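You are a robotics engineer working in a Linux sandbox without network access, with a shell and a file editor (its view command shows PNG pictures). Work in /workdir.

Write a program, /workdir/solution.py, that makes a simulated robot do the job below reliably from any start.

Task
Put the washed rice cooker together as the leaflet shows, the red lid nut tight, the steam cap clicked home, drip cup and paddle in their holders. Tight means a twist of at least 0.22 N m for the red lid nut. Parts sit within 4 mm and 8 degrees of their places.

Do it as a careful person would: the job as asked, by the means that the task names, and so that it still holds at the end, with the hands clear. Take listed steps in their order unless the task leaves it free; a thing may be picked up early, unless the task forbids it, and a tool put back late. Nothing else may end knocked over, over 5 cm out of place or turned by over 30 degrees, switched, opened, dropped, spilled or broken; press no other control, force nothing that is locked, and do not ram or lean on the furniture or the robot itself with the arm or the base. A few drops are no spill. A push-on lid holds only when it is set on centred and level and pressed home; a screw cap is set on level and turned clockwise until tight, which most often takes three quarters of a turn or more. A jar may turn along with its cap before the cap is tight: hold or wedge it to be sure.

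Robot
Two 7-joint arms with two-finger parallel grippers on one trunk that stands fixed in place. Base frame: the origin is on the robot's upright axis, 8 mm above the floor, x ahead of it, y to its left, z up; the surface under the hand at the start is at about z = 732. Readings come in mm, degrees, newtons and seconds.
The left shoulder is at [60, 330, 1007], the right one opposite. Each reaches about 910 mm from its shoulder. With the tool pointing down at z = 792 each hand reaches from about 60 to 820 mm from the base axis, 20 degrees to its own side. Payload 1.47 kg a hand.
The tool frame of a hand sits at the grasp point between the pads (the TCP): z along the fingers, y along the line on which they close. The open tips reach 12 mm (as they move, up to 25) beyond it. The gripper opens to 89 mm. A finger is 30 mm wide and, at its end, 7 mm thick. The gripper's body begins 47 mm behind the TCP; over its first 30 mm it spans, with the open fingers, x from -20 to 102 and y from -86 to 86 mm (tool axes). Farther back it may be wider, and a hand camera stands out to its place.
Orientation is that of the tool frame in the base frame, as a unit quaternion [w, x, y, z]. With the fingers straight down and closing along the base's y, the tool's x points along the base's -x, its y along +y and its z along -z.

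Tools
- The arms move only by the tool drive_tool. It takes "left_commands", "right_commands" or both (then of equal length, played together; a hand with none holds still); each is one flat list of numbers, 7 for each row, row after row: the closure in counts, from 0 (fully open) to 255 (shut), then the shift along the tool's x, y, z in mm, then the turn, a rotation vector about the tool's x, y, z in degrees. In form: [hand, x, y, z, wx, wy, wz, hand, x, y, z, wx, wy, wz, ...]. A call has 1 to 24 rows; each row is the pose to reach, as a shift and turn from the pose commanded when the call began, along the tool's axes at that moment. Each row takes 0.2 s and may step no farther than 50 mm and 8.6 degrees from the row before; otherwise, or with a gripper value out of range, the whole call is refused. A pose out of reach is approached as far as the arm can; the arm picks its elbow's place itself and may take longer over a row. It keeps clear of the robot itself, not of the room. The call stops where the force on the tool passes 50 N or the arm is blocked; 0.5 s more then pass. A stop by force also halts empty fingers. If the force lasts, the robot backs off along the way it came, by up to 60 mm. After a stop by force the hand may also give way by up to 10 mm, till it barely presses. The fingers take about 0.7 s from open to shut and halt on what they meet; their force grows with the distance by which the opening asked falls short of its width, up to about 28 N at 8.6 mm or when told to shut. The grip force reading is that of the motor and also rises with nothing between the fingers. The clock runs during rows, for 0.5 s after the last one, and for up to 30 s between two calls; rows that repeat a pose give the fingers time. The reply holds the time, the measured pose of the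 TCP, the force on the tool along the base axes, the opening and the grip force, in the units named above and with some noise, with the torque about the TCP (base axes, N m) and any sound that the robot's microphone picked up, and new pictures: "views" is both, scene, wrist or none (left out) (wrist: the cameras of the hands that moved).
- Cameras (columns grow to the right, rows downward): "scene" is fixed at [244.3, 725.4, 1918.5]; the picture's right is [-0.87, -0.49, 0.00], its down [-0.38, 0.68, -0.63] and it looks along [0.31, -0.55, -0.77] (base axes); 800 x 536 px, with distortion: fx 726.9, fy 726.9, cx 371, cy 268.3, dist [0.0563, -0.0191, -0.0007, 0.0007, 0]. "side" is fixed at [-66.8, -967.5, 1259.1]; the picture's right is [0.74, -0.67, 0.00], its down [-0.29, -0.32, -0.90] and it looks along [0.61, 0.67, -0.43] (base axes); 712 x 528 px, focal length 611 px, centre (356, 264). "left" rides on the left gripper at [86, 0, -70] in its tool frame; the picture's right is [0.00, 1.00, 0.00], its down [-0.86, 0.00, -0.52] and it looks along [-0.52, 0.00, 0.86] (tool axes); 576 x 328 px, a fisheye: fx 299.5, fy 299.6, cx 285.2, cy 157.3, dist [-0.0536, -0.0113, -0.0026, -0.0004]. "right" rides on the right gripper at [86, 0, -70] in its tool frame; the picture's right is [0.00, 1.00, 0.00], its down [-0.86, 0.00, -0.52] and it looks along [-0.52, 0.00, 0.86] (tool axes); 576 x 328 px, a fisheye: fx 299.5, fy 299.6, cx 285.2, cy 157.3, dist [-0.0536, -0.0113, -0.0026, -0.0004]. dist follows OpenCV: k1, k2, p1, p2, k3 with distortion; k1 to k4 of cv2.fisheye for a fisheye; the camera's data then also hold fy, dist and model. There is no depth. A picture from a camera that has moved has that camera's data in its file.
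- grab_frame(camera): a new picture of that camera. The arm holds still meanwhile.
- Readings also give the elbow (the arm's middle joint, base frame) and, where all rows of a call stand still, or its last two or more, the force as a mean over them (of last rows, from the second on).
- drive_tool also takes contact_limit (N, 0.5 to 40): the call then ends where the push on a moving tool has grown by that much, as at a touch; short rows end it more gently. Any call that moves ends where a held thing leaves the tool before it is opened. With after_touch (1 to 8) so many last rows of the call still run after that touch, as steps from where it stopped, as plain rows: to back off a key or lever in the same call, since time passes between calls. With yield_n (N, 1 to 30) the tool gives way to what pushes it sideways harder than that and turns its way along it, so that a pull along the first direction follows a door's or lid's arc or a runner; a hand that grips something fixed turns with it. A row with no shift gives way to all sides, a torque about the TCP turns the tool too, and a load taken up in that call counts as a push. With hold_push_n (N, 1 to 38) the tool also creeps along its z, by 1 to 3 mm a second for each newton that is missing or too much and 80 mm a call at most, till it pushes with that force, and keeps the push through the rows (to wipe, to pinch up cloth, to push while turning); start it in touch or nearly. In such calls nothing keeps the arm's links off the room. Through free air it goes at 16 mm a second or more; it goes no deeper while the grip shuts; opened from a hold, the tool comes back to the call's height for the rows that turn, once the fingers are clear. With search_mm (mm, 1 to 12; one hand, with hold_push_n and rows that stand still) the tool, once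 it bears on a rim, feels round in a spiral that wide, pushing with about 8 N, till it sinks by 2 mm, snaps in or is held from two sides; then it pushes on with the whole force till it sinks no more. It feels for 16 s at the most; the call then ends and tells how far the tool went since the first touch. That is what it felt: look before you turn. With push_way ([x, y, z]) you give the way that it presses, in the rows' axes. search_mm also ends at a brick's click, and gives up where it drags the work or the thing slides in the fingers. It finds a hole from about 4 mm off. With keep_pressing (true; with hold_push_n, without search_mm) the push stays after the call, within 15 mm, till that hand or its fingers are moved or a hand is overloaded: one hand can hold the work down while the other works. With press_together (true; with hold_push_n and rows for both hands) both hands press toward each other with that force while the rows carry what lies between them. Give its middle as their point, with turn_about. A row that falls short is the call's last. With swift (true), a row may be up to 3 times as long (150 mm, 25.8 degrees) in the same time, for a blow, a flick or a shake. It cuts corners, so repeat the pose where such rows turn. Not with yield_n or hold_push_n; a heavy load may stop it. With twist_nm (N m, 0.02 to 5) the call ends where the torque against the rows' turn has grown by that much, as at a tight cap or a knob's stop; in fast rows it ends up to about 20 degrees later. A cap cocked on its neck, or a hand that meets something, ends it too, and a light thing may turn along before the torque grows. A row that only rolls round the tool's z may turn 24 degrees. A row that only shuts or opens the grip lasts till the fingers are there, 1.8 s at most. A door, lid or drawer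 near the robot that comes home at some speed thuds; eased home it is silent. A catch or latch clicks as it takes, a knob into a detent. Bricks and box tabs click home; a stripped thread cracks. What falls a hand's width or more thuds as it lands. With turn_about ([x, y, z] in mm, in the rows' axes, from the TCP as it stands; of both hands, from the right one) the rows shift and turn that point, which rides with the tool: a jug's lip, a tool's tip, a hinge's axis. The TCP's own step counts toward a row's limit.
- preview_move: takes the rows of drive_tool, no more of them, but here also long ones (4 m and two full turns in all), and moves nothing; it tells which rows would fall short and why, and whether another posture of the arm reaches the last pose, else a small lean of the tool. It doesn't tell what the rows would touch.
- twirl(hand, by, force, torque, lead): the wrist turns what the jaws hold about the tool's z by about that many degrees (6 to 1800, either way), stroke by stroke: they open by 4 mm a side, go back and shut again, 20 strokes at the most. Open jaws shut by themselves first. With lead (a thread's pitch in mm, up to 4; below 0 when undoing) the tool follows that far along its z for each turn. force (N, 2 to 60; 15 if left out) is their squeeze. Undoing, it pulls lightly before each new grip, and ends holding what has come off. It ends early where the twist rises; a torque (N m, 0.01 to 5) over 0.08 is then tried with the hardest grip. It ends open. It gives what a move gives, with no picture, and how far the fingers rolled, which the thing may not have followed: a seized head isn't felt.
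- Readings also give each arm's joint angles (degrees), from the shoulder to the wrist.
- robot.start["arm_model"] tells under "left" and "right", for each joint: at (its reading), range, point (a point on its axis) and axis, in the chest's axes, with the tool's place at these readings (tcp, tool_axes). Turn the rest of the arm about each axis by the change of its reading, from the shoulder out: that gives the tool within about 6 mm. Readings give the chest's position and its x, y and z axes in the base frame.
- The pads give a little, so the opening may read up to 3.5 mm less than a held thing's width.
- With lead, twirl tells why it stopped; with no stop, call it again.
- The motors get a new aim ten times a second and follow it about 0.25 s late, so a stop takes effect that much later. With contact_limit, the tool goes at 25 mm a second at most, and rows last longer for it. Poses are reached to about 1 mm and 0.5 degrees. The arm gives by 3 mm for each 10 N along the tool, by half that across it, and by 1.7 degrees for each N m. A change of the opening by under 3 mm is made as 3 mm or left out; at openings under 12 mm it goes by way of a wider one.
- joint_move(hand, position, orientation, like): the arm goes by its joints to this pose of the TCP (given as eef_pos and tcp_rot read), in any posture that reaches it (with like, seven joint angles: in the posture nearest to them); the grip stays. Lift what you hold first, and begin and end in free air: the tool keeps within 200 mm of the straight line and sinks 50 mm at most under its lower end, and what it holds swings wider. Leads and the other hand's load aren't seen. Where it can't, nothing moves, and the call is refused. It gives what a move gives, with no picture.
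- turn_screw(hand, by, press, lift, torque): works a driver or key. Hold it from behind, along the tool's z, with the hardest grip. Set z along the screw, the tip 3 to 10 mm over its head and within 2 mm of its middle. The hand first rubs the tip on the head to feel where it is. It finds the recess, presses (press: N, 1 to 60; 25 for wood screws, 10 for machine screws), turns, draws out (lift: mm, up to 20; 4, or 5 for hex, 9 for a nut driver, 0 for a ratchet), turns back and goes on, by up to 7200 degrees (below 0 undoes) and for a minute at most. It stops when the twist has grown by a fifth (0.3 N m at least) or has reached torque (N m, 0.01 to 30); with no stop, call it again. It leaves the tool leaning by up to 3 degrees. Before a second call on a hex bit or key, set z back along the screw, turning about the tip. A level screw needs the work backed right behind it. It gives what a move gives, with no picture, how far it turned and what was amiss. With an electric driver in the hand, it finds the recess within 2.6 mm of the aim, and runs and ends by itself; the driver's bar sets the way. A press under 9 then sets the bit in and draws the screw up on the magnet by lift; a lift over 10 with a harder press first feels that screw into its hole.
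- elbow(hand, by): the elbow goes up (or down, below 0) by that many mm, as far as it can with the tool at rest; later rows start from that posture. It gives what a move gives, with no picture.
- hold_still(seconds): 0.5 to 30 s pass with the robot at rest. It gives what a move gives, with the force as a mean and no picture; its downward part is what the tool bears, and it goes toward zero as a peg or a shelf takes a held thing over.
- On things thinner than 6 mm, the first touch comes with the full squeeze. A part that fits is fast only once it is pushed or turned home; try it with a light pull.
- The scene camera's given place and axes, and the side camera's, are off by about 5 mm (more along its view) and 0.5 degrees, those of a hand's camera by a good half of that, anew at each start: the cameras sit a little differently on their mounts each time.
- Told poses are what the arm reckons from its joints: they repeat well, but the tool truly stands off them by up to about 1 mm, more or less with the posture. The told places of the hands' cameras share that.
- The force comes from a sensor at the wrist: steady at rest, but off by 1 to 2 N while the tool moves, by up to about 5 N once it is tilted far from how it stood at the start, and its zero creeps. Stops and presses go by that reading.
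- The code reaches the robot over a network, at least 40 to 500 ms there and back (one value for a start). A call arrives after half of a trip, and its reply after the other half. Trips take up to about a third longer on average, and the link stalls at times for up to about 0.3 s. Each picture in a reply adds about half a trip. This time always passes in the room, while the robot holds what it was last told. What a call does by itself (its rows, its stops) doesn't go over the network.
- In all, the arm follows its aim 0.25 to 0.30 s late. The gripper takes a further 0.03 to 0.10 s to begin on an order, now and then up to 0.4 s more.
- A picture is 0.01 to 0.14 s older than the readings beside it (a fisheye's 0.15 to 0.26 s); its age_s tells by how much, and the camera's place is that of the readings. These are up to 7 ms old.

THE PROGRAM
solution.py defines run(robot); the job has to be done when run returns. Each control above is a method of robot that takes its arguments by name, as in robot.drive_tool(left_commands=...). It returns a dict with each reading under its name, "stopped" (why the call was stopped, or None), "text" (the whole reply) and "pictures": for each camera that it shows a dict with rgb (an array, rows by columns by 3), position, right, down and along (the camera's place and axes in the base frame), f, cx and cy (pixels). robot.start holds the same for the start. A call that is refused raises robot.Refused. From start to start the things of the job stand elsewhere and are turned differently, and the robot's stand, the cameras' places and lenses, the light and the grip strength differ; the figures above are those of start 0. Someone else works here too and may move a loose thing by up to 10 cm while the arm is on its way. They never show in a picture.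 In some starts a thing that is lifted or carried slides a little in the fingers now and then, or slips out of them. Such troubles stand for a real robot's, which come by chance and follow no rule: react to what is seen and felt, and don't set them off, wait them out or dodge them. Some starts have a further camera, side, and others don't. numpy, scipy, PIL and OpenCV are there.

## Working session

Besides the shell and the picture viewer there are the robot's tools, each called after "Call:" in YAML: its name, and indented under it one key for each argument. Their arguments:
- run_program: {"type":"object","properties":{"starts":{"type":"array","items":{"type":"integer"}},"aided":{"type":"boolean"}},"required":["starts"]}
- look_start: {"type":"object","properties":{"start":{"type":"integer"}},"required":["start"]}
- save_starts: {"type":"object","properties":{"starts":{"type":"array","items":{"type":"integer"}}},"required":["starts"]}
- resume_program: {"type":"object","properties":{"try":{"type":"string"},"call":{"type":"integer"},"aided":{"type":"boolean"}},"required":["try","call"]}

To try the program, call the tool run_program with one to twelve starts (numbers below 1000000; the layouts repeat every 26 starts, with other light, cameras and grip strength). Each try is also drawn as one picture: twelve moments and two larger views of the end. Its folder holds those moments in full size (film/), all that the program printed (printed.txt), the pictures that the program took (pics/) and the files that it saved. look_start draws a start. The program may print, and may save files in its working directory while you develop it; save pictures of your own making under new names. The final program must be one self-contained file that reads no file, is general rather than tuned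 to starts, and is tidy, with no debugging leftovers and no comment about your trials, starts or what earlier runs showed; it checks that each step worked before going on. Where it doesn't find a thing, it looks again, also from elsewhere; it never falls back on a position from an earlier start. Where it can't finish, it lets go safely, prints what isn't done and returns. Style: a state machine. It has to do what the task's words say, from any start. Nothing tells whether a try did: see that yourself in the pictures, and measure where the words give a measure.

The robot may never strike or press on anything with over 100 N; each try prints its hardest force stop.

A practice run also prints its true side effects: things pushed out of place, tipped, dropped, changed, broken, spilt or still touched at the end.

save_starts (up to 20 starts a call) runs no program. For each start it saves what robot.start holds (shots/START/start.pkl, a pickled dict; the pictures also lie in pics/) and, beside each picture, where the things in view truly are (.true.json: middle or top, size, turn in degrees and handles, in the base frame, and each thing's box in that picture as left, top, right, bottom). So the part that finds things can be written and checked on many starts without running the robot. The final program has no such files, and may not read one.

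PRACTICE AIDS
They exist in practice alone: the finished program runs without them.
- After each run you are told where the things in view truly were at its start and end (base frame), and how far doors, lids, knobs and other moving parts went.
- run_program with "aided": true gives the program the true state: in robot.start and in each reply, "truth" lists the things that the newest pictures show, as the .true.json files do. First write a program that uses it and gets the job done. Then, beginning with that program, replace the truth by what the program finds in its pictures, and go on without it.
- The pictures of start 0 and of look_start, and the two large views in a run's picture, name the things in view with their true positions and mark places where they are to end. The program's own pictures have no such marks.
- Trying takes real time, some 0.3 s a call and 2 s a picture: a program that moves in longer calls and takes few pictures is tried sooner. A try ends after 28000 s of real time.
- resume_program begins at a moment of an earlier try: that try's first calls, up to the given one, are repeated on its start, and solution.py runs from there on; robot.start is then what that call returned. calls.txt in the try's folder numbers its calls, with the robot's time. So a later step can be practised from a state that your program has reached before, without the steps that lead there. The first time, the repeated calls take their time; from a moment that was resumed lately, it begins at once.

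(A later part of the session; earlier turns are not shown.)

```bash
cd /workdir; cat src/c_vision.py
```

```text
# ---------------------------------------------------------------- seeing

TABLE_ABOUT = 732
SURE = .52
FLAT_TOPS = ('block', 'lid')
ON_TABLE = (3, 3, .7, 0, 0, 3)
IN_PLACE = (1.5, 1.5, .7, 0, 0, 1)
IN_HAND = (2, .5, 2, 1.5, 3, 1.5)
LEANING = (1.5, 1.5, .7, 0, 3, 1)
SLID = (3, .5, 4, 3, 3, 1.5)
SEARCHED = (9, 9, 1, 0, 0, 9)
PROPPED = (9, 9, 12, 9, 9, 9)


class View:
    """A picture from a hand's fisheye camera, with maps of its edges and colours."""

    def __init__(self, picture, hand, opening, mount):
        told = frame(picture['position'], turn_of(np.transpose([picture[k] for k in ('right', 'down', 'along')])))
        self.pose, self.hand = told @ mount, hand
        self.focal, self.centre = vec(picture['f'], picture['fy']), vec(picture['cx'], picture['cy'])
        self.bend = np.r_[picture['dist'][::-1], 1]
        rgb = picture['rgb'].astype(np.float32)
        self.light = cv2.GaussianBlur((rgb / 255) ** 2.2, (0, 0), .6)
        self.log = np.log(cv2.GaussianBlur(rgb, (0, 0), .9) + 12)
        gx, gy = (cv2.Sobel(self.log, cv2.CV_32F, *way, scale=1 / 8) for way in ((1, 0), (0, 1)))
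        xx, yy, xy = (gx * gx).mean(2), (gy * gy).mean(2), (gx * gy).mean(2)
        self.grain = cv2.GaussianBlur(np.dstack([xx - yy, 2 * xy]) / (xx + yy + .035 ** 2)[..., None], (0, 0), .8)
        rows, columns = np.indices(rgb.shape[:2])
        self.clear = (np.hypot(columns - self.centre[0], rows - self.centre[1]) < .98 * self.focal[0]).astype(np.uint8)
        self.clear[:3] = self.clear[-14:] = self.clear[:, :3] = self.clear[:, -3:] = 0
        for box in finger_boxes(opening) if opening is not None else ():
            self.blot(self.clear, apply(hand, box.outline()))
        warmth = cv2.blur(self.log @ WARMER, (5, 5))
        self.bare = np.clip(1.9 - warmth + np.percentile(warmth[self.clear > 0], 25), .25, 1)

    def project(self, points):
        local = (points - self.pose[:3, 3]) @ self.pose[:3, :3]
        r = np.hypot(local[..., 0], local[..., 1]) + 1e-9
        angle = np.minimum(np.arctan2(r, local[..., 2]), 1.35)
        return local[..., :2] * (angle * np.polyval(self.bend, angle ** 2) / r)[..., None] * self.focal + self.centre

    def blot(self, mask, points, value=0):
        cv2.fillConvexPoly(mask, cv2.convexHull(self.project(points).round().astype(np.int32)), value)

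    def overlooks(self, places, steepness=.68):
        """Whether the camera looks down on each place steeply enough."""
        return unit(self.pose[:3, 3] - places)[..., 2] > steepness

    def faces(self, place):
        return unit(place - self.pose[:3, 3]) @ self.pose[:3, 2] > .35

    def shows(self, place):
        return self.overlooks(place, .45) and self.lookup(self.clear, self.project(place))

    def lookup(self, image, pixels):
        index = np.clip(pixels + .5, 0, vec(*image.shape[1::-1]) - 1).astype(np.int32)
        return image[index[..., 1], index[..., 0]]

    def trace(self, poses, edges):
        """Pixels and normals in the picture of edges placed at each of the poses."""
        turn = poses[:, :3, :3].transpose(0, 2, 1)
        points = edges[:, :3] @ turn + poses[:, None, :3, 3]
        pixels = self.project(points)
        return pixels, unit(self.project(points + .2 * edges[:, 3:] @ turn) - pixels)[..., ::-1] * (-1, 1)

    def snap(self, pixels, normals, reach):
        """How far along each normal the nearest strong edge lies; nan where there is none."""
        steps = np.arange(-reach - 1, reach + 1.1, .5)
        line = pixels[:, None] + normals[:, None] * steps[:, None]
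        along = normals[:, None, ::-1] * (-1, 1)
        profile = sum(cv2.remap(self.light, (line + k * along).astype(np.float32), None, cv2.INTER_CUBIC)
                      for k in (-1.2, 0, 1.2)).clip(0) / 3
        slope = norm(profile[:, 2:] - profile[:, :-2])
        shade = np.log(profile ** (1 / 2.2) + .08)
        contrast = norm(shade[:, 4:] - shade[:, :-4])
        before, here, after = slope[:, :-2], slope[:, 1:-1], slope[:, 2:]
        free = self.lookup(self.clear, line) > 0
        peak = (here >= before) & (here > after) & (contrast > .07) & free[:, 4:] & free[:, :-4]
        merit = peak * np.sqrt(contrast) * np.exp(-.8 * (steps[2:-2] / reach) ** 2)
        offset = steps[2:-2] + .25 * (before - after) / np.minimum(before - 2 * here + after, -1e-9)
        best = np.arange(len(pixels)), merit.argmax(1)
        return np.where(peak[best], offset[best], np.nan)


class Patch:
    """A view's pixels round a centre, and how far each of them has the colours of a part."""

    def __init__(self, view, part, centre):
        width = 2 * part.radius + 26
        size = int(min(width / .7, 220))
        self.view, self.part = view, part
        self.zoom = size * norm(centre - view.pose[:3, 3]) / (view.focal[0] * width)
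        self.offset = size / 2 - self.zoom * view.project(centre)
        mask, log = (cv2.warpAffine(image, np.c_[self.zoom * np.eye(2), self.offset], (size, size))
                     for image in (view.clear, view.log))
        self.mask = mask > 0
        self.ends = np.cumsum([len(solid.outline()) for solid in part.solids])[:-1]
        self.colours = []
        for blob in part.blobs if self.mask.any() else ():
            values = log[self.mask] @ blob.colour
            ground, peak = np.percentile(values, (35, 96))
            self.colours.append(np.clip((values - ground) / max(peak - ground, 1.1) * 4 - 1.8, 0, 1))

    def overlap(self, pose):
        """How many pixels lie both in the part's silhouette and its colours, and how many in either or are hidden."""
        corners = self.view.project(apply(pose, self.part.hull)) * self.zoom + self.offset
        outlines = [cv2.convexHull(points) for points in np.split(corners.round().astype(np.int32), self.ends)]
        counts = np.zeros(2)
        for blob, colour in zip(self.part.blobs, self.colours):
            shape = np.zeros(self.mask.shape, np.uint8)
            for outline in outlines[blob.first:]:
                cv2.fillConvexPoly(shape, outline, 1)
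            seen = shape[self.mask]
            counts += colour @ seen * vec(1, -1) + (0, colour.sum() + .6 * seen.sum() + .4 * shape.sum())
        return counts


def resemblance(patches, pose):
    both, either = sum(patch.overlap(pose) for patch in patches)
    return both / (either + 1)


def climb(patches, pose, steps):
    """Shifts and turns a part by the steps (6 sizes, base axes) for as long as its silhouettes fit better."""
    best, steps = resemblance(patches, pose), np.diag(steps)[np.flatnonzero(steps)]
    for _ in range(6):
        before = best
        for step in np.r_[steps, -steps]:
            trial = varied(pose, [step], patches[0].part.level(pose))[0]
            pose, best = best_fit([(pose, best), (trial, resemblance(patches, trial))])
        if best == before:
            break
    return pose, best


def agreement(views, edges, poses):
    """For each pose, how well the edges (one array for each view) lie on edges of the pictures."""
    total, seen = np.zeros(len(poses)), np.zeros(len(poses))
    for view, lines in zip(views, edges):
        pixels, normals = view.trace(poses, lines)
        grain, clear = view.lookup(view.grain, pixels), view.lookup(view.clear, pixels)
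        x, y = normals[..., 0], normals[..., 1]
        total += (clear * (grain[..., 0] * (x * x - y * y) + grain[..., 1] * 2 * x * y)).sum(1)
        seen += clear.sum(1)
    return total / np.maximum(seen, .6 * max(map(len, edges)) + 1)


def varied(pose, changes, pivot=frame()):
    """The pose shifted and turned by each row (x, y, z, turn about x, y, z) of changes, in its frame pivot."""
    changes = np.array(changes, float)
    steps = np.tile(np.eye(4), (len(changes), 1, 1))
    steps[:, :3, :3], steps[:, :3, 3] = rotation(changes[:, 3:]), changes[:, :3]
    return pose @ pivot @ steps @ inv(pivot)


def grid(*spans):
    """All combinations of values; each span is (limit, step), or 0 for a value that stays 0."""
    return list(itertools.product(*(np.arange(-span[0], span[0] + 1e-6, span[1]) if span else [0] for span in spans)))


def sweep(views, edges, pose, changes, pivot=frame()):
    poses = varied(pose, changes, pivot)
    scores = [agreement(views, edges, some) for some in np.array_split(poses, 1 + len(poses) // 2000)]
    return poses[np.concatenate(scores).argmax()]


def fit(views, edges, guess, spread, prior=None, pivot=frame(), reaches=(4, 3, 2, 2)):
    """Refines a pose on the pictures' edges, with spread (6 sigmas) round prior. Gives it and its share of hits."""
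    pose, prior = guess, guess if prior is None else prior
    stiffness = 1 / np.square(np.maximum(spread, 1e-3))
    for reach in reaches:
        probes = varied(pose, np.r_[np.zeros((1, 6)), .01 * np.eye(6)], pivot)
        slopes, offsets = [], []
        for view, lines in zip(views, edges):
            pixels, normals = view.trace(probes, lines)
            clear = view.lookup(view.clear, pixels[0]) > 0
            if clear.any():
                slopes.append(((pixels[1:] - pixels[0]) * normals[0]).sum(2).T[clear] / .01)
                offsets.append(view.snap(pixels[0, clear], normals[0, clear], reach))
        if not offsets:
            return guess, 0
        slopes, offsets = np.vstack(slopes), np.nan_to_num(np.concatenate(offsets), nan=1e3)
        away, step = inv(prior @ pivot) @ pose @ pivot, np.zeros(6)
        for scale in np.geomspace(reach, reach / 2.2, 6):
            weights = 1 / (1 + ((offsets - slopes @ step) / scale) ** 2) ** 2
            step = np.linalg.solve(slopes.T @ (slopes * weights[:, None]) + np.diag(stiffness),
                                   slopes.T @ (weights * offsets) - stiffness * np.r_[away[:3, 3], turn_of(away)])
        pose = varied(pose, [step], pivot)[0]
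    return pose, (abs(offsets - slopes @ step) < 1).sum() / max(len(offsets), .35 * max(map(len, edges)), 10)


def best_fit(fits):
    return max(fits, key=lambda found: found[1])


def camera_mount(pictures):
    """How the camera really sits against its told place, from (picture, hand pose) pairs with open fingers."""
    views = [View(picture, hand, None, frame()) for picture, hand in pictures]
    for view in views:
        view.pose = inv(view.hand) @ view.pose
    edges = [np.vstack([line.edges() for line in OPEN_FINGERS])] * len(views)
    guesses = varied(frame(), grid((9, .75), (9, .75), (6, 2), 0, 0, 0))
    seen, share = best_fit(fit(views, edges, guess, (5, 5, 5, .3, .3, .3), frame(), frame(CAMERA_AT))
                           for guess in guesses[np.argsort(-agreement(views, edges, guesses))[:4]])
    return inv(views[0].pose) @ inv(seen) @ views[0].pose, share


class World:
    """Where the table and the things are believed to be."""

    def __init__(self):
        self.table = TABLE_ABOUT
        self.poses = {}

    def gap(self, points, skip=(), extra=None):
        """Distance of each point from the nearest thing."""
        gap = np.full(points.shape[:-1], 150.0)
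        for name, pose in {**self.poses, **(extra or {})}.items():
            near = norm(points - pose[:3, 3]) < 260
            if name not in skip and near.any():
                local = apply(inv(pose), points[near])
                gap[near] = np.min([gap[near]] + [solid.distance(local) for solid in KIT[name].solids], 0)
        return gap

    def edges(self, name, pose, views):
        """For each view, those of the thing's marks that nothing hides."""
        return [self.visible(name, pose, view.pose[:3, 3]) for view in views]

    def visible(self, name, pose, eye):
        marks = [*KIT[name].marks, *KIT[name].underside * (tilt_of(pose) > 30)]
        lines = np.vstack([mark.edges(apply(inv(pose), eye)) for mark in marks])
        return lines[self.in_sight(apply(pose, lines[:, :3]), eye, extra={name: pose})]

    def in_sight(self, points, eye, skip=(), extra=None):
        rays = points[..., None, :] + unit(eye - points)[..., None, :] * np.linspace(2.5, 5, 50).cumsum()[:, None]
        return self.gap(rays, skip, extra).min(-1) > -.3

    def track(self, name, views, prior, spread, pivot=frame()):
        """Fits a thing that is expected near prior; a fit farther off wins only where it is clearly better."""
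        edges = self.edges(name, prior, views)
        near, share = fit(views, edges, prior, spread, prior, pivot)
        loosest = np.argsort(spread[:3])[1:]
        guess = sweep(views, edges, prior, grid(*(i in loosest and (3 * spread[i], .7) for i in range(6))), pivot)
        far, better = fit(views, self.edges(name, guess, views), guess, spread, prior, pivot)
        return (far, better) if better > share + .08 else (near, share)

    def hunt(self, name, views, guesses, spread, pivot, reach):
        """The best fit of a thing that may be up to reach pixels off any of the guesses."""
        reaches = np.geomspace(reach, 2, 5).round()
        rough = [(*fit(views, self.edges(name, guess, views), guess, spread, guess, pivot, reaches), guess)
                 for guess in guesses]
        return best_fit(fit(views, self.edges(name, pose, views), pose, spread, guess, pivot)
                        for pose, _, guess in sorted(rough, key=lambda found: -found[1])[:6])

    def follow(self, name, riders, views):
        """Finds a thing in the views again if it was shoved aside, and moves its riders along with it."""
        old = self.poses[name]
        views = [view for view in views if view.shows(KIT[name].centre(old))]
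        if len(views) > 1 and self.track(name, views, old, ON_TABLE)[1] < .45:
            edges = [lines[::1 + len(lines) // 50] for lines in self.edges(name, old, views[:1])]
            guess = sweep(views[:1], edges, old, grid((105, 3), (105, 3), 0, 0, 0, (44, 4)))
            pose, share = self.hunt(name, views, varied(guess, grid(0, 0, 0, 0, 0, (40, 8))), SEARCHED, frame(), 8)
            if share > .6:
                self.move([name, *riders], pose @ inv(old))

    def move(self, names, change):
        self.poses.update({name: change @ self.poses[name] for name in names})

    def places(self, around=(680, -70), reach=(350, 750), height=0):
        return vec(*around[:2], self.table + height) + grid((reach[0], 7), (reach[1], 7), 0)

    def uncovered(self, view, name, plain=(), margin=0):
        """The view without the pixels that show known things, but for this one and the flat tops of the plain ones."""
        mask, rest = np.ones_like(view.clear), copy.copy(view)
        for other in KIT:
            if other != name and other in self.poses and view.faces(self.poses[other][:3, 3]):
                for i, solid in enumerate(KIT[other].solids):
                    view.blot(mask, apply(self.poses[other], solid.outline()), int(other in plain and i < 2))
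        rest.clear = view.clear * cv2.erode(mask, np.ones((2 * margin + 1,) * 2))
        return rest

    def likeness(self, name, views, centres, on_table):
        """For each centre, how well the colours round it suit the thing."""
        total, seen = np.zeros(len(centres)), np.zeros(len(centres))
        spokes, blobs = Ring(1, 0).edges()[:, :3], KIT[name].blobs
        for view in views:
            near = view.overlooks(centres, .68 if on_table else .45)
            for blob in blobs:
                inner, outer = (view.project(centres[near, None] + r * spokes) for r in (blob.inner, blob.outer))
                clear, image = view.lookup(view.clear, inner) * view.lookup(view.clear, outer), view.log @ blob.colour
                excess = np.clip(view.lookup(image, inner) - view.lookup(image, outer), -.5 * on_table, 1)
                total[near] += (clear * excess * (view.lookup(view.bare, outer) if on_table else 1)).sum(1)
                seen[near] += clear.sum(1)
        return total / np.maximum(seen, (10 if on_table else 20) * len(blobs))

    def candidates(self, name, views, centres, on_table):
        """The few centres, clear of the other things, at which the colours suit the thing best."""
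        blob = KIT[name].blobs[0]
        scores, found = self.likeness(name, views, centres, on_table), []
        ring = .8 * blob.inner * Ring(1, 0).edges()[:, :3]
        for _ in range(40):
            centre, score = centres[scores.argmax()], scores.max()
            if score < .27 or len(found) == 5:
                break
            scores[norm(centres - centre) < 25] = 0
            low = vec(*centre[:2], min(centre[2], self.table + 20)) if on_table else centre
            if self.gap(low + ring, (name,)).min() > 0:
                found.append((centre, score))
        return found

    def find(self, name, views, places, leeway=1):
        """The pose in which the thing stands upright at one of the places, and how sure that is."""
        part, fits = KIT[name], [(None, 0)]
        middle, spread = frame(part.middle * UP), (9, 9, leeway, 0, 0, 9)
        circular = isinstance(part.marks[0], Ring)
        outline = part.marks[0].edges() if circular else World().visible(name, frame(), 1e4 * UP)
        span = (min(.6 * (part.blobs[0].outer - part.blobs[0].inner), 27.5), 2.5)
        changes = grid(span, span, leeway > 4 and (leeway, 4), 0, 0, not circular and (180, 6))
        bare = [self.uncovered(view, name) for view in views]
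        for centre, score in self.candidates(name, bare, places + part.middle * UP, True):
            if math.sqrt(score) < best_fit(fits)[1]:
                break
            near = [view for view in views if view.overlooks(centre)]
            pose = sweep(near, [outline] * len(near), frame(centre) @ inv(middle), changes)
            pose, _ = fit(near, [outline] * len(near), pose, spread)
            guesses = [self.aligned(name, near, pose)] if circular else [pose, pose @ spin(90)]
            pose, share = self.hunt(name, near, guesses, spread, middle, 4)
            fits.append((pose, share * math.sqrt(score)))
        return best_fit(fits)

    def aligned(self, name, views, pose):
        """A thing with a round outline at pose, turned about its axis so that its other marks fit as well."""
        part = KIT[name]
        if part.turns == ROUND or not isinstance(part.marks[0], Ring):
            return pose
        marks = np.vstack([mark.edges(1e4 * UP) for mark in part.marks[1:]])
        return sweep(views, [marks] * len(views), pose, grid(0, 0, 0, 0, 0, (180, 1)))

    def find_fallen(self, name, views, around, reach):
        """The pose of a part that lies near around in any way, and how sure that is."""
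        part = KIT[name]
        step = 7 + part.blobs[0].inner / 20
        centres = vec(*around[:2], self.table + 108) + grid((reach, step), (reach, step), (102, step))
        centres = centres[self.leeway(centres, name) < part.radius]
        if part.rests:
            return self.find_tumbled(name, views, centres)
        fits = [self.find(name, views, self.places(around, (reach, reach)))]
        if fits[0][1] < .7:
            pose, merit = self.find_propped(name, views, centres, step)
            fits.append((pose, merit - .1))
        return best_fit(fits)

    def leeway(self, points, name):
        """Distance of each point from the table or the nearest thing but this one."""
        return np.minimum(self.gap(points, (name,)), points[..., 2] - self.table)

    def find_tumbled(self, name, views, centres):
        """The pose of a small part near one of the centres, by its silhouettes and edges, and how sure that is."""
        part, fits = KIT[name], [(None, 0)]
        views = [self.uncovered(view, name, FLAT_TOPS, 3) for view in views]
        for centre, _ in self.candidates(name, views, centres, False):
            near = [view for view in views if view.shows(centre) and self.in_sight(centre, view.pose[:3, 3], (name,))]
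            patches = [Patch(view, part, centre) for view in near]
            rough = [climb(patches, shifted(pose, centre - part.centre(pose)), (3, 3, 3, 0, 0, 0))
                     for pose in part.attitudes() * (len(near) > 1)]
            for pose, _ in sorted(rough, key=lambda found: -found[1])[:10]:
                for steps, doubt in (((1.5, 1.5, 1.5, 0, 0, 6), 0), ((1.5, 1.5, 1.5, 6, 6, 6), .07)):
                    pose, _ = climb(patches, pose, steps)
                    edges = self.edges(name, pose, near)
                    pose, _ = fit(near, edges, pose, 2 * vec(*steps), pivot=part.level(pose), reaches=(5, 4, 3, 2, 2))
                    merit = math.sqrt(resemblance(patches, pose) * max(agreement(near, edges, pose[None])[0], 0) * 1.6)
                    hover = abs(self.leeway(apply(pose, part.hull), name).min())
                    fits.append((pose, merit - doubt - np.clip(.015 * (hover - 2), 0, .15)))
        return best_fit(fits)

    def fills(self, name, views, pose):
        """Whether a part's silhouettes at pose have its colours."""
        part = KIT[name]
        return resemblance([Patch(self.uncovered(view, name, FLAT_TOPS, 3), part, part.centre(pose))
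                            for view in views], pose) > .42

    def find_propped(self, name, views, centres, step):
        """The pose of a large round part that lies tilted on or against other things, and how sure that is."""
        part, fits = KIT[name], [(None, 0)]
        middle, span = frame(part.middle * UP), (1.6 * step, .4 * step)
        attitudes = [spin(turn) @ tipped(tilt, part.middle, 0) for tilt in (-35, -10, 22) for turn in range(0, 360, 24)]
        for centre, score in self.candidates(name, views, centres, False)[:3]:
            near, guesses = [view for view in views if view.overlooks(centre, .45)], []
            edges = [part.marks[0].edges()] * len(near)
            for pose in frame(centre) @ attitudes:
                pose = sweep(near, edges, pose, grid(span, span, span, 0, 0, 0))
                guesses.append(fit(near, edges, pose, PROPPED, pivot=middle, reaches=(8, 5, 3, 2)))
            guesses.sort(key=lambda found: -found[1])
            pose, share = self.hunt(name, near, [self.aligned(name, near, pose) for pose, _ in guesses[:8]],
                                    PROPPED, middle, 4)
            fits.append((pose, share * min(1, math.sqrt(2 * score))))
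        return best_fit(fits)

    def find_block(self, views):
        """The block hardly stands out from the table, so it is found from the red pin in it."""
        home = KIT['pin'].on_block
        pin, _ = self.find('pin', views, self.places(height=home[2, 3]))
        if pin is None:
            return None, 0
        near = [view for view in views if view.overlooks(pin[:3, 3])]
        outline = [KIT['block'].marks[0].edges()] * len(near)
        pose = sweep(near, outline, pin @ inv(home), grid((2, 2), (2, 2), 0, 0, 0, (180, 2)), home)
        return fit(near, outline, pose, (9, 9, 1, 0, 0, 9))

    def set_block(self, pose, names):
        self.poses['block'] = pose
        self.poses.update({name: pose @ KIT[name].on_block for name in names})

    def take_stock(self, views):
        """Looks for the things that are not known yet; the first of them also gives the table's height."""
        for name in SEARCH_ORDER:
            if name not in self.poses:
                pose, merit = self.find_block(views) if name == 'block' else \
                    self.find(name, views, self.places(), leeway=3 if self.poses else 24)
                if merit > SURE:
                    self.poses[name] = pose
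                    self.table = np.median([self.poses[known][2, 3] for known in SEARCH_ORDER if known in self.poses])
                    if name == 'block':
                        self.set_block(pose, ON_BLOCK)
        for name in self.poses.keys() & SEARCH_ORDER:
            self.poses[name][2, 3] = self.table

    def seat_of(self, name):
        """Where the part belongs. Parts with play in their host are drawn towards the body's axis."""
        part, body = KIT[name], self.poses['body']
        seat = self.poses[part.host] @ part.seat
        if part.host in ('pot', 'gasket'):
            seat[:2, 3] = (seat[:2, 3] + body[:2, 3]) / 2
        if part.points_at:
            return frame(seat[:3, 3], (0, 0, bearing(apply(body, part.points_at) - seat[:3, 3])))
        return seat

    def nearest_seat(self, name):
        """Of the ways in which the part fits its seat, the one that takes the least turning."""
        part, pose, seat = KIT[name], self.poses[name], self.seat_of(name)
        if part.turns == ROUND:
            return frame(seat[:3, 3], (0, 0, bearing(pose[:3, 0])))
        return min((seat @ spin(turn) for turn in part.turns), key=lambda turned: norm(turn_of(inv(pose) @ turned)))
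```

```bash
cd /workdir; cat src/e_plan.py
```

```text
# ---------------------------------------------------------------- planning

DETOUR = 5
GLANCES = [(0, 22), (45, 55), (-45, 55), (0, 38), (0, 55), (0, 5), (0, 68)]


@dataclass
class Grip:
    """The hand's pose in the frame of the part that it holds."""
    pose: np.ndarray
    hold: Hold
    cost: float

    @property
    def opening(self):
        return self.hold.width + self.hold.play


@dataclass
class Stance:
    """An arm's posture with which it has a grip on a part that lies at pose."""
    pose: np.ndarray
    joints: np.ndarray
    cost: float


@dataclass
class Move:
    side: str
    grip: Grip
    pick: Stance
    put: Stance
    final: bool = False

    @property
    def cost(self):
        return self.grip.cost + self.pick.cost + self.put.cost


def grips_of(part):
    grips = []
    for hold in part.holds:
        for heading, lean in itertools.product(hold.headings, hold.leans):
            hand, tip = tool(heading, lean), tip_reach(hold.width)
            bite = apply(hand, (-13 * np.clip(lean / 40, -1, 1), 0, tip - max(abs(lean) - 50, 0) * .35))
            bite[2] = apply(hand, [(-15, 0, tip), (15, 0, tip)])[:, 2].min()
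            skew = 0 if hold.cost < ASKEW else abs(wrap(2 * heading)) / 2
            pose = inv(hold.rest) @ shifted(hand, hold.point - bite)
            grips.append(Grip(pose, hold, hold.cost + (lean / 45) ** 2 + skew / 15))
    return grips


def way_off(hand):
    """The steepest way in which a hand can leave a grip, sliding along its pads."""
    return unit(UP - hand[2, 1] * hand[:3, 1])


class Planner:
    """Chooses grips, resting spots and ways for the arms."""

    def __init__(self, world, chains):
        self.world, self.chains = world, chains
        self.area = None

    def arm_gap(self, side, poses, joints, opening, skip=(), extra=None, slim=1):
        """Room round hand and forearm in each pose; that round the fingers is counted slim times."""
        tools, points, _ = self.chains[side].forward(joints)
        spheres = hand_spheres(opening)
        centres = spheres[:, :3] @ poses[:, :3, :3].transpose(0, 2, 1) + poses[:, None, :3, 3]
        forearm = np.linspace(points[:, 5], points[:, 3], 5, axis=1) + (poses - tools)[:, None, :3, 3]
        centres, radii = np.concatenate([centres, forearm], 1), np.r_[spheres[:, 3], [55] * 5]
        gap = np.minimum(self.world.gap(centres, skip, extra), centres[..., 2] - self.world.table) - radii
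        return (gap * np.where(radii < 7, slim, 1)).min(1)

    def stances(self, name, side, grip, poses, rise=50):
        """For each of the poses, the best way to have this grip on the part there and to lift it by rise."""
        turns, chain = KIT[name].turns, self.chains[side]
        options = (np.array(poses)[:, None] @ np.array([spin(turn) for turn in turns])).reshape(-1, 4, 4)
        hands = options @ grip.pose
        joints, cost = np.zeros((len(options), 7)), np.full(len(options), np.inf)
        near = (hands[:, 2, 2] < .05) & (norm(hands[:, :3, 3] - 247 * hands[:, :3, 2] - chain.shoulder) < 720) \
            & (abs(hands[:, 2, 1]) < np.where(abs(options[:, 2, 2]) < .2, .2, .6))
        if near.any():
            joints[near], cost[near] = chain.solve(hands[near], rise=rise)
        found = []
        for pose, rows in zip(poses, np.arange(len(options)).reshape(len(poses), -1)):
            some = rows[np.isfinite(cost[rows])]
            if len(some):
                gap = self.arm_gap(side, hands[some], joints[some], grip.opening, extra={name: pose}, slim=3)
                cost[some] += np.where(gap > 1, 4 / np.maximum(gap, 1), np.inf) + 3 * abs(hands[some, 2, 1])
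            best = rows[cost[rows].argmin()]
            found.append(Stance(options[best], joints[best], cost[best]))
        return found

    def viewpoints(self, place, distance, skip):
        """(side, pose, joints) from which a hand's camera has the place in the middle of its picture, best first."""
        found = []
        for side, chain in sorted(self.chains.items(), key=lambda item: norm(place - item[1].shoulder)):
            hands = np.array([tool(bearing(place - chain.shoulder) + aside, lean) for aside, lean in GLANCES])
            hands[:, :3, 3] = place - hands[:, :3, :3] @ (CAMERA_AT + distance * CAMERA_ALONG)
            joints, strain = chain.solve(hands)
            usable = np.isfinite(strain) & (self.arm_gap(side, hands, joints, OPEN) > 30)
            found += [(side, hands[i], joints[i]) for i in np.flatnonzero(usable)]
        found.sort(key=lambda viewpoint: not self.world.in_sight(place, apply(viewpoint[1], CAMERA_AT), skip))
        return found if len(found) > 2 or distance > 450 else found + self.viewpoints(place, distance + 70, skip)

    def poke(self, place, side):
        """(side, pose, point of the tool) with which shut fingers best press down on place; side is preferred."""
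        options = []
        for (name, chain), lean in itertools.product(self.chains.items(), (0, 20, 35, 50)):
            tip = vec(-15 * (lean > 0), 0, tip_reach(0))
            hands = np.array([tool(bearing(place - chain.shoulder) + aside, lean) for aside in (0, 30, -30, 60, -60)])
            hands[:, :3, 3] = place - hands[:, :3, :3] @ tip
            joints, strain = chain.solve(hands, rise=40)
            gap = self.arm_gap(name, hands, joints, 0, ('cap',), slim=3)
            cost = strain + np.where(gap > 6, 10 / np.maximum(gap, 6), np.inf) + lean / 100 + 2 * (name != side)
            options.append((cost.min(), name, hands[cost.argmin()], tip))
        return min(options, key=lambda option: option[0])[1:]

    def free_spots(self, name):
        """Poses in which the part can rest on the table, within reach of both arms and no more upset than it is."""
        part, spots, chosen = KIT[name], [], []
        upset = max(tilt_of(self.world.poses[name]), tilt_of(part.attitudes()[0])) + 15
        attitudes = [pose for pose in part.attitudes() if tilt_of(pose) < upset]
        places = itertools.product(range(400, 720, 40), range(-440, 441, 40))
        for place in sorted(places, key=lambda place: math.dist(place, (520, 0))):
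            if len(chosen) < 8 and all(math.dist(place, other) > 110 for other in chosen):
                for pose in frame((*place, self.world.table)) @ attitudes:
                    points = apply(pose, part.hull)
                    if self.world.gap(np.vstack([points, points.mean(0)]), (name,)).min() > 30 and self.on_table(points):
                        spots.append(pose)
                        chosen += [place] * (place not in chosen)
        return spots

    def on_table(self, points):
        return all(cv2.pointPolygonTest(self.area, (x, y), False) >= 0 for x, y, _ in points)

    def mark_table(self):
        """Whatever lies between the things as they were found is table."""
        feet = [apply(pose, KIT[name].solids[0].outline()) for name, pose in self.world.poses.items()]
        self.area = cv2.convexHull(np.vstack(feet)[:, :2].astype(np.float32))

    def next_move(self, name, goal, failed):
        """The move that takes the part to goal or, where no grip suits both ends, to a resting spot on the way there.

        The grips of the failed moves are avoided.
        """
        part, moves = KIT[name], []
        for side, grip in itertools.product(self.chains, grips_of(part)):
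            grip.cost += sum(side == move.side and np.allclose(grip.pose, move.grip.pose) for move in failed) ** 2 / 2
            moves.append(Move(side, grip, *self.stances(name, side, grip, [self.world.poses[name]]),
                              *self.stances(name, side, grip, [goal], part.entry + part.sag), final=True))
            moves[-1].put.cost += 0 if grip.hold.seats else np.inf
        best = min(moves, key=lambda move: move.cost)
        spots = self.free_spots(name) if best.cost > DETOUR else []
        if spots:
            best = self.by_way_of(name, moves, spots)
        if not np.isfinite(best.cost):
            raise Trouble('no grip found for the %s' % part.label)
        return best

    def by_way_of(self, name, moves, spots):
        """The first of the cheapest series of moves, where the grip may be changed at any of the spots."""
        upset = tilt_of(self.world.poses[name]) + 15
        moves = sorted(moves, key=lambda move: move.grip.cost + move.pick.cost)[:8] \
            + sorted(moves, key=lambda move: move.grip.cost + move.put.cost)[:8] \
            + [move for move in moves if move.grip.hold.cost < ASKEW and 45 < tilt_of(move.grip.hold.rest) < upset]
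        stances = [self.stances(name, move.side, move.grip, spots) + [move.put] for move in moves]
        costs = np.array([[stance.cost for stance in row] for row in stances])
        grips, to_go = vec(*(move.grip.cost for move in moves)), np.r_[[np.inf] * len(spots), 0]
        for _ in range(3):
            to_go[:-1] = DETOUR / 2 + (costs[:, :-1].T + grips + (costs + to_go).min(1)).min(1)
        totals = (costs + to_go).T + grips + [move.pick.cost for move in moves]
        spot, way = np.unravel_index(totals.argmin(), totals.shape)
        if spot == len(spots) or not np.isfinite(totals.min()):
            return moves[way]
        return Move(moves[way].side, moves[way].grip, moves[way].pick, stances[way][spot])

    def way_out(self, name, move):
        """A move that ends the given one on a free spot of the table."""
        spots = self.free_spots(name)
        puts = self.stances(name, move.side, move.grip, spots) if spots else []
        put = min(puts, key=lambda stance: stance.cost, default=move.pick)
        return Move(move.side, move.grip, move.pick, put if np.isfinite(put.cost) else move.pick)

    def route(self, arm, goal, joints, load, gentle):
        """Waypoints (pose, joints) of a low way to goal that keeps the arm and its load (name, pose in hand) clear.

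        A gentle way rises and falls in straight lines, so its waypoints have the joints of the pose under them.
        """
        chain, start, end = arm.chain, (arm.aim, arm.joints), (goal, joints)
        skip = load[:1] if load else ()

        def room(poses, postures):
            gap = self.arm_gap(arm.side, poses, postures, min(arm.width, OPEN), skip)
            if load:
                points = np.array([apply(pose @ load[1], KIT[load[0]].hull) for pose in poses])
                gap = np.minimum(gap, np.minimum(self.world.gap(points, skip), points[..., 2] - self.world.table).min(1))
            return gap

        def raised(pose, seed):
            """The pose itself and some above it, drawn towards the shoulder where they are out of reach."""
            inward = unit((chain.shoulder - pose[:3, 3]) * (1, 1, 0))
            found = [(0, pose, seed)]
            for rise in (40, 90, 140, 200, 270):
                poses = [shifted(pose, rise * UP + back * inward) for back in (0, 12, 30, 60, 110)]
                postures, strain = chain.solve(poses, found[-1][2])
                found += [(rise, poses[i], postures[i]) for i in np.flatnonzero(np.isfinite(strain))[:1]]
            return [(rise, (pose, seed if gentle else posture)) for rise, pose, posture in found]

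        ends = room(*map(np.array, zip(start, end)))
        pairs = sorted(itertools.product(raised(*start), raised(*end)),
                       key=lambda pair: sum(rise + 30 * (rise > 0) for rise, _ in pair))
        for margin, slope in ((min(KIT[load[0]].sag, 45) if load else 22, .25), (15, .1), (6, .05)):
            for (rise, out), (fall, over) in pairs:
                way = [start] + [out] * (rise > 0) + [over] * (fall > 0) + [end]
                poses, postures = map(np.concatenate, zip(*(
                    chain.between(a, b, np.linspace(0, 1, 6 + int(np.abs(b[1] - a[1]).max() / 2)))
                    for a, b in zip(way, way[1:]))))
                needed = np.minimum(ends[0] - 4 + slope * norm((poses - poses[0])[:, :2, 3]),
                                    ends[1] - 4 + slope * norm((poses - poses[-1])[:, :2, 3]))
                if (room(poses, postures) > np.minimum(needed, margin)).all():
                    return way
        raise Trouble('no clear way for the %s arm' % arm.side)
```

```bash
cd /workdir; cat src/f_job.py
```

```text
# ---------------------------------------------------------------- the job

ATTEMPTS = 8
FAR, NEAR = 360, 230
PLAIN = .62
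TIGHT = .31
PITCH = 1.25
STROKE = 240
NUT_OPENING = 55
OFF_CENTRE, PADDLE_OFF_CENTRE = 2.4, 3.2
OVERVIEW = {'left': [(140, 45), (140, 20), (400, 20), (400, 45)],
            'right': [(-180, 45), (-180, 20), (-480, 20), (-480, 45)]}
TABLE_TOUR = [(x, y) for y in (-660, -420, -180, 60, 300, 540) for x in (500, 800)]
PECKS = sorted(grid((3.9, 1.3), (3.9, 1.3), 0, 0, 0, 0), key=lambda peck: math.hypot(*peck))
TWISTS = [(0, 0, 0, 0, 0, angle) for angle in (.8, -.8, 1.6, -1.6)]
PROUD = {'nut': 4.5, 'cap': 1.5}
RECENTRE = {'gasket': 'insert', 'weight': 'lid', 'paddle': 'paddle', 'cup': 'lid'}


class Job:
    """The state machine. Each state is a method that returns the next state."""

    def __init__(self, robot):
        self.robot = robot
        self.arms = {side: Arm(robot, side) for side in ('left', 'right')}
        self.arm = self.arms['left']
        self.world = World()
        self.planner = Planner(self.world, {side: arm.chain for side, arm in self.arms.items()})
        self.mounts = {}
        self.todo, self.done, self.on_block = list(ORDER), [], set(ON_BLOCK)
        self.failures, self.failed_moves = 0, []
        self.move = self.held = self.goal = self.rounds = self.correction = None

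    def run(self):
        state = self.survey
        while state:
            try:
                state = state()
            except (Trouble, self.robot.Refused) as trouble:
                print('Trouble:', trouble)
                self.failures += 1
                state = self.recover if self.failures < ATTEMPTS + 3 else None
        if self.todo:
            print('Not done:', ', '.join(KIT[name].label for name in self.todo))

    @property
    def name(self):
        return self.todo[0]

    @property
    def part(self):
        return KIT[self.name]

    # ------------------------------------------------------------ states: finding things

    def survey(self):
        """Looks over the whole table with both hands."""
        views = []
        for side, arm in self.arms.items():
            pictures = []
            for y, lean in OVERVIEW[side]:
                self.travel(arm, shifted(tool(0, lean), (500 + 4 * lean, y, 1080)))
                pictures.append((arm.picture(), arm.pose))
            self.mounts[side], _ = camera_mount(pictures)
            views += [View(picture, hand, arm.width, self.mounts[side]) for picture, hand in pictures]
        self.world.take_stock(views)
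        return self.look_again

    def look_again(self):
        """Takes closer looks for as long as something is missing."""
        for first in range(0, len(TABLE_TOUR), 2):
            if self.world.poses.keys() < KIT.keys():
                self.world.take_stock([view for place in TABLE_TOUR[first:first + 2]
                                       for view in self.looks_at(vec(*place, self.world.table), 2)])
        missing = [KIT[name].label for name in KIT if name not in self.world.poses]
        if missing:
            print('Not found:', ', '.join(missing))
            return self.finish
        self.planner.mark_table()
        return self.plan

    def search(self):
        """Looks for a part that is not where it was: first round its last place, then all over the table."""
        world, name, part = self.world, self.name, self.part
        last = vec(*world.poses[name][:2, 3], world.table)
        world.poses[name] = frame(last)
        tour = sorted((vec(*place, world.table) for place in TABLE_TOUR), key=lambda place: norm(place - last))
        for place in [last] + tour:
            views = list(self.looks_at(place, 3))
            world.follow('body', self.done, views)
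            world.follow('block', self.on_block, views)
            if self.sight(name, shifted(world.seat_of(name), PROUD.get(name, 0) * UP), views, PLAIN) > PLAIN:
                return self.inspect if name in self.done else self.secure
            if name in self.on_block and self.sight(name, world.poses['block'] @ part.on_block, views, PLAIN) > PLAIN:
                return self.plan
            pose, merit = world.find_fallen(name, views, place, 230)
            if merit > SURE - .1 and part.rests:
                centre = part.centre(pose)
                pose, merit = world.find_fallen(name, list(self.looks_at(centre, 3, NEAR)), centre, 35)
            if merit > SURE:
                world.poses[name] = pose
                return self.plan
        print('Not found:', self.part.label)
        return self.finish

    # ------------------------------------------------------------ states: moving a part

    def plan(self):
        if not self.todo:
            return self.finish
        self.move = self.planner.next_move(self.name, self.world.seat_of(self.name), self.failed_moves)
        self.use(self.move.side)
        return self.approach

    def approach(self):
        """Hovers over the part and sees exactly where it is."""
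        arm, pick = self.arm, self.move.pick
        hand = pick.pose @ self.move.grip.pose
        hovers = [shifted(hand, 45 * way_off(hand) - back * hand[:3, 2]) for back in (25, 0)]
        arm.fingers(OPEN)
        self.travel(arm, hovers[np.isinf(arm.chain.solve(hovers, pick.joints)[1]).argmin()], pick.joints)
        spread = IN_PLACE if self.name in (*self.on_block, *self.done) else ON_TABLE
        pose, share = self.world.track(self.name, [self.look()], pick.pose, spread, self.part.level(pick.pose))
        if share < .4:
            raise Trouble('the %s is not where it was' % self.part.label)
        self.world.poses[self.name] = pose
        return self.grasp

    def grasp(self):
        arm, grip, pose = self.arm, self.move.grip, self.world.poses[self.name]
        hand, hold = pose @ grip.pose, grip.hold
        up, feel = way_off(hand), hold.touch is not None and tilt_of(pose @ inv(hold.rest)) < 5
        arm.fingers(grip.opening)
        arm.reach(shifted(hand, 32 * up), PAD)
        if arm.sink(shifted(hand, 3 * feel * up), 4, up=up):
            if (arm.pose - hand)[:3, 3] @ up > 3 + 3 * feel:
                raise Trouble('the fingers met something on their way to the %s' % self.part.label)
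            arm.nudge(1.5 * up)
        elif not feel:
            arm.settle(hand, PAD)
        if feel:
            arm.sink(shifted(hand, -5 * UP), 3, 1)
            arm.nudge(hold.touch * UP)
        arm.fingers(0)
        if not (-4.5 < arm.width - hold.width < 3 if hold.seats else 5 < arm.width < grip.opening - 3):
            raise Trouble('the fingers did not close on the %s' % self.part.label)
        self.held = inv(arm.pose) @ pose
        for either in self.arms.values():
            either.heard = ''
        return self.recentre if self.name in self.done else self.lift

    def lift(self):
        self.arm.nudge(50 * way_off(self.arm.pose), 4)
        self.check_hold()
        return self.carry

    def carry(self):
        part, move = self.part, self.move
        self.goal = move.put.pose
        self.rounds = [PECKS[:1], PECKS[:1] + TWISTS * bool(part.points_at) + PECKS[1:9], PECKS[:1] + PECKS[9:21]]
        self.travel(self.arm, self.hand_for(self.goal, part.entry + part.sag if move.final else 30), move.put.joints)
        self.check_hold()
        self.on_block.discard(self.name)
        return self.align if move.final else self.set_down

    def set_down(self):
        """Rests the part on the table."""
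        if not self.arm.sink(self.hand_for(self.goal, 4), 3):
            self.arm.sink(self.hand_for(self.goal, -30), 3, 1.5)
        self.check_hold()
        self.world.poses[self.name] = shifted(self.goal, (self.arm.pose @ self.held - self.goal)[:3, 3] * (1, 1, 0))
        self.let_go()
        return self.plan if self.failures < ATTEMPTS else self.finish

    def align(self):
        """Sees the part and its seat in one picture, and brings the part over the seat."""
        arm = self.arm
        for _ in range(4):
            view = self.look()
            self.see_held(view)
            self.see_cooker([view], self.part.host)
            self.goal = self.world.nearest_seat(self.name)
            hover = self.hand_for(self.goal, np.clip(self.height(), self.part.entry + 14, self.part.entry + 30))
            if norm((hover - arm.pose)[:3, 3]) < 5 and norm(turn_of(inv(hover) @ arm.pose)) < 3:
                break
            arm.glide(hover, 5, 2)
            arm.check_way()
        return self.lower

    def lower(self):
        """Lowers the part into its seat. Where it stays on the rim, looks anew and feels round a few times."""
        arm, entry, proud = self.arm, self.part.entry, PROUD.get(self.name, 0)
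        above = entry + 4
        for peck in self.rounds.pop(0):
            goal = varied(self.goal, [peck])[0]
            arm.reach(self.hand_for(goal, above), self.held[:3, 3])
            landed = any(arm.sink(self.hand_for(goal, depth), 3, stride) for depth, stride in
                         ((entry - 4, 2), (proud + 3, 4), (proud - 12, 1.2)) if depth < self.height())
            if proud + 2 < self.height() < entry - 2.5:
                arm.sink(self.hand_for(goal, -10), 7, 1.5)
            self.check_hold()
            if landed and self.height() < proud + 3.5:
                return self.release
            if not landed:
                break
            above = self.height() + 3
        arm.nudge(max(entry + 14 - self.height(), 8) * UP, 5)
        if not self.rounds:
            raise Trouble('the %s does not go into its seat' % self.part.label)
        return self.align

    def recentre(self):
        """Slides a part that has crept or tipped aside back to the middle of its seat."""
        self.goal = self.correction @ self.world.poses[self.name]
        self.arm.reach(self.hand_for(self.goal, 0), self.held[:3, 3])
        self.release()
        return self.inspect

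    def release(self):
        if self.name == 'paddle':
            self.poise_paddle()
        self.world.poses[self.name] = shifted(self.goal, PROUD.get(self.name, 0) * UP)
        self.let_go()
        return self.check

    def check(self):
        """Sees whether the part sits where it should."""
        views = itertools.chain([self.look()], self.looks_at(self.part.centre(self.goal), 2, NEAR))
        if not any(self.see_cooker([view], self.name) for view in views):
            raise Trouble('the %s is not in its seat' % self.part.label)
        return self.secure

    def secure(self):
        return {'nut': self.take_nut, 'cap': self.press_cap}.get(self.name, self.advance)

    def advance(self):
        print('The %s is in place.' % self.part.label)
        self.done.append(self.todo.pop(0))
        self.failures, self.failed_moves = 0, []
        if self.done[-1] in RECENTRE:
            self.todo.insert(0, RECENTRE[self.done[-1]])
            return self.inspect
        return self.plan

    def inspect(self):
        """Sees whether a part with play has stayed near enough to the middle of its seat."""
        poses, part = self.world.poses, self.part
        if self.name == 'paddle':
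            self.see_cooker(list(self.looks_at(apply(poses['paddle'], 70 * UP), 3, 280)), 'paddle')
            pose, wanted, allowed = poses['paddle'], self.world.nearest_seat('paddle'), PADDLE_OFF_CENTRE
        else:
            self.see_cooker(list(self.looks_at(KIT['body'].centre(poses['body']), 1, 310)), self.name)
            pose, allowed = poses[self.name], OFF_CENTRE
            wanted = shifted(pose, (poses['body'] - pose)[:3, 3] * (1, 1, 0))
        self.correction = wanted @ inv(pose)
        if norm(apply(wanted - pose, part.hull[:, 2].max() / 2 * UP)[:2]) > allowed and self.failures < 3:
            self.failures += 1
        else:
            self.todo.pop(0)
            self.failures = 0
        return self.plan

    # ------------------------------------------------------------ states: nut and cap

    def take_nut(self):
        """Sets the nearer hand round the nut. It comes in leaning, which needs less reach than upright."""
        nut = self.world.poses['nut'][:3, 3]
        self.use(min(self.arms, key=lambda side: norm(nut - self.arms[side].chain.shoulder)))
        arm = self.arm
        arm.fingers(NUT_OPENING)
        self.travel(arm, self.at_nut(nut + 35 * UP, 12))
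        arm.reach(self.at_nut(nut + 26 * UP, 8), PAD)
        if arm.sink(self.at_nut(nut, 8), 4):
            raise Trouble('the fingers met something on their way to the nut')
        arm.glide(self.at_nut(nut, 0))
        return self.run_down

    def run_down(self):
        """Turns the nut in long strokes until it meets resistance."""
        for _ in range(10):
            self.regrip_nut(STROKE / 2)
            if not self.arm.screw(STROKE, 10, PITCH, twist_nm=.15):
                return self.tighten
        raise Trouble('the nut does not take')

    def tighten(self):
        """Turns the nut in small steps until the wrist reads enough torque."""
        arm = self.arm
        idle = self.regrip_nut(0)
        for _ in range(40):
            arm.screw(2, 10, PITCH)
            if arm.torque[2] - idle > TIGHT:
                return self.leave_nut
        return self.run_down

    def leave_nut(self):
        arm, poses = self.arm, self.world.poses
        arm.fingers(NUT_OPENING)
        nut = vec(*arm.aim[:2, 3], self.world.seat_of('nut')[2, 3])
        arm.screw(turn_of(inv(arm.aim) @ self.at_nut(nut, 0))[2], 23)
        arm.glide(self.at_nut(nut + 30 * UP, 10), 10)
        arm.glide(self.at_nut(nut + 60 * UP, 25))
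        poses['nut'] = frame(nut)
        view = self.look()
        self.see_cooker([view], 'lid')
        self.see_cooker([view], 'nut')
        return self.advance

    def press_cap(self):
        """Presses the cap with the shut fingertips, ever harder, until it is heard to snap."""
        top = apply(self.world.poses['cap'], 26 * UP)
        side, hand, tip = self.planner.poke(top, self.arm.side)
        self.use(side)
        arm = self.arm
        arm.fingers(0)
        self.travel(arm, shifted(hand, 35 * UP))
        arm.reach(shifted(hand, 6 * UP), tip)
        idle = arm.force
        arm.sink(shifted(hand, -10 * UP), 4, 2)
        for _ in range(18):
            load = arm.force - idle
            if self.snapped() or load[2] > 42 or not arm.nudge(load * (.5, .5, 0) - 3.5 * UP):
                break
        arm.glide(shifted(hand, 35 * UP), 10)
        if not self.snapped():
            raise Trouble('the steam cap did not click')
        self.world.poses['cap'] = self.world.seat_of('cap')
        return self.advance

    # ------------------------------------------------------------ states: trouble and end

    def recover(self):
        """Frees the hand after trouble, and goes on to look for the part."""
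        arm = self.arm
        self.failed_moves += [self.move] * bool(self.move)
        if self.held is not None:
            self.world.poses[self.name] = arm.pose @ self.held
            if arm.width > 3:
                return self.put_aside
        self.held = None
        if arm.closure == 255:
            arm.fingers(max(self.move.grip.opening, arm.width + 10))
        arm.nudge(45 * UP, 10)
        if not self.todo or self.failures >= ATTEMPTS:
            return self.finish
        return self.survey if self.planner.area is None else self.search

    def put_aside(self):
        """Takes the part to a free spot; as a last resort, sets it down on what is under it."""
        if self.failures > ATTEMPTS:
            self.goal = frame((*self.world.poses[self.name][:2, 3], self.world.table))
            return self.set_down
        self.move = self.planner.way_out(self.name, self.move)
        self.arm.nudge(10 * UP, 5)
        return self.carry

    def finish(self):
        for arm in self.arms.values():
            self.park(arm)

    # ------------------------------------------------------------ helpers

    def travel(self, arm, goal, seed=None):
        """Takes the arm to goal. A load is ferried gently, unless the wrist would pass through its straight posture."""
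        joints, strain = arm.chain.solve([goal], seed)
        if not np.isfinite(strain[0]):
            raise Trouble('a pose is out of the %s arm\'s reach' % arm.side)
        load = (self.name, self.held) if self.held is not None and arm is self.arm else None
        gentle = bool(load) and min(arm.joints[5], joints[0, 5]) > STRAIGHT_WRIST
        way = self.planner.route(arm, goal, joints[0], load, gentle)
        for start, end in zip(way, way[1:]):
            if gentle:
                arm.ferry(start, end)
            else:
                arm.swing(*end)

    def park(self, arm):
        outward = np.sign(arm.chain.shoulder[1])
        goal = shifted(tool(20 * outward, 20), (400, 460 * outward, 1080))
        if norm((goal - arm.pose)[:3, 3]) > 10:
            self.travel(arm, goal)

    def use(self, side):
        """Makes this the working arm, with the other one out of its way."""
        for arm in self.arms.values():
            if arm.side != side:
                self.park(arm)
        self.arm = self.arms[side]

    def look(self):
        return View(self.arm.picture(), self.arm.pose, self.arm.width, self.mounts[self.arm.side])

    def looks_at(self, place, count, distance=FAR):
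        """Yields up to count views of the place from above, each from elsewhere."""
        for side, pose, joints in self.planner.viewpoints(place, distance, self.todo[:1])[:count]:
            self.use(side)
            self.travel(self.arm, pose, joints)
            self.arm.fingers(OPEN)
            yield self.look()

    def sight(self, name, pose, views, least):
        """How well the views show a thing about at pose; where that is better than least, notes its place."""
        if not views:
            return 0
        if name == 'paddle':
            pose, share = self.world.hunt(name, views, varied(pose, grid(0, 0, 0, 0, (8, 2), 0)), LEANING, frame(), 5)
        else:
            pose, share = self.world.track(name, views, pose, IN_PLACE)
        if name == 'pin' and not self.world.fills(name, views, pose):  # the red ring round its hole looks alike
            return 0
        if share > least:
            self.world.poses[name] = pose
        return share

    def see_cooker(self, views, name):
        """Places the cooker as the views see it, then one of its parts on it; tells whether that part was seen."""
        poses = self.world.poses
        before = poses['body']
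        body = self.sight('body', before, views, .5)
        self.world.move(self.done, poses['body'] @ inv(before))
        share = body if name == 'body' else self.sight(name, poses[name], views, .5)
        if max(body, share) < .2:
            raise Trouble('the %s is not where it should be' % KIT[name].label)
        return share > .5

    def see_held(self, view):
        """Sees how the part sits in the fingers; it may have slid down, drooped or swivelled."""
        world, prior = self.world, view.hand @ self.held
        pose, share = world.track(self.name, [view], prior, IN_HAND, inv(self.held) @ frame(PAD))
        pivot = inv(prior) @ frame(apply(view.hand, PAD), (0, 0, bearing(view.hand[:3, 1]) - 90))
        droop = abs(self.held[1, 3]) > 30 and (18, 6)
        for doubtful, middle, spans in ((.8, -9, (0, 0, (6, 4), droop, 0, 0)),
                                        (.5, 14, (not droop and (10, 10), 0, (28, 14), droop, (24, 12), 0))):
            if share < doubtful:
                guesses = varied(shifted(prior, middle * UP), grid(*spans), pivot)
                slid, better = world.hunt(self.name, [view], guesses, SLID, pivot, 14)
                pose, share = (slid, better) if better > share + .2 else (pose, share)
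        if share < .42:
            raise Trouble('the %s does not sit in the fingers as it should' % self.part.label)
        self.held, world.poses[self.name] = inv(view.hand) @ pose, pose

    def snapped(self):
        return any('snap' in arm.heard for arm in self.arms.values())

    def hand_for(self, pose, above):
        return shifted(pose, above * UP) @ inv(self.held)

    def height(self):
        """How far the held part is above its goal."""
        return (self.arm.pose @ self.held - self.goal)[2, 3]

    def check_hold(self):
        if self.arm.width < 3:
            raise Trouble('the %s slipped out of the fingers' % self.part.label)

    def let_go(self):
        self.arm.fingers(self.move.grip.opening)
        self.held = None
        self.arm.nudge(48 * UP, 10)

    def poise_paddle(self):
        """Opening fingers tip the paddle towards the hand, so it is stood close to the holder's wall on that side."""
        towards = -np.sign(self.arm.pose[:3, 2] @ self.goal[:3, 0])
        self.goal = self.goal @ frame((1.3 * towards, 0, 0), (0, .5 * towards, 0))
        self.arm.reach(self.hand_for(self.goal, self.height() + .5), self.held[:3, 3])

    def at_nut(self, foot, lean):
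        """The hand's pose with its pads beside a nut that stands at foot."""
        hand = shifted(tool(bearing(foot - self.arm.chain.shoulder), lean), foot + 14 * UP)
        return hand @ frame(-PAD)

    def regrip_nut(self, back):
        """Opens, unwinds the wrist by whole flats to about back and shuts; gives the open hand's torque reading."""
        arm = self.arm
        arm.fingers(NUT_OPENING)
        arm.screw(-60 * round((arm.chain.roll_sense * arm.joints[6] + back) / 60), 23)
        place = (*self.world.poses['body'][:2, 3], self.world.seat_of('nut')[2, 3] + 30)
        arm.reach(shifted(tool(bearing(arm.pose[:3, 0]), 0), place), PAD)
        idle = arm.torque[2]
        arm.fingers(0)
        if abs(arm.width - KIT['nut'].holds[0].width) > 5:
            raise Trouble('the fingers did not close on the nut')
        return idle


def run(robot):
    Job(robot).run()
```

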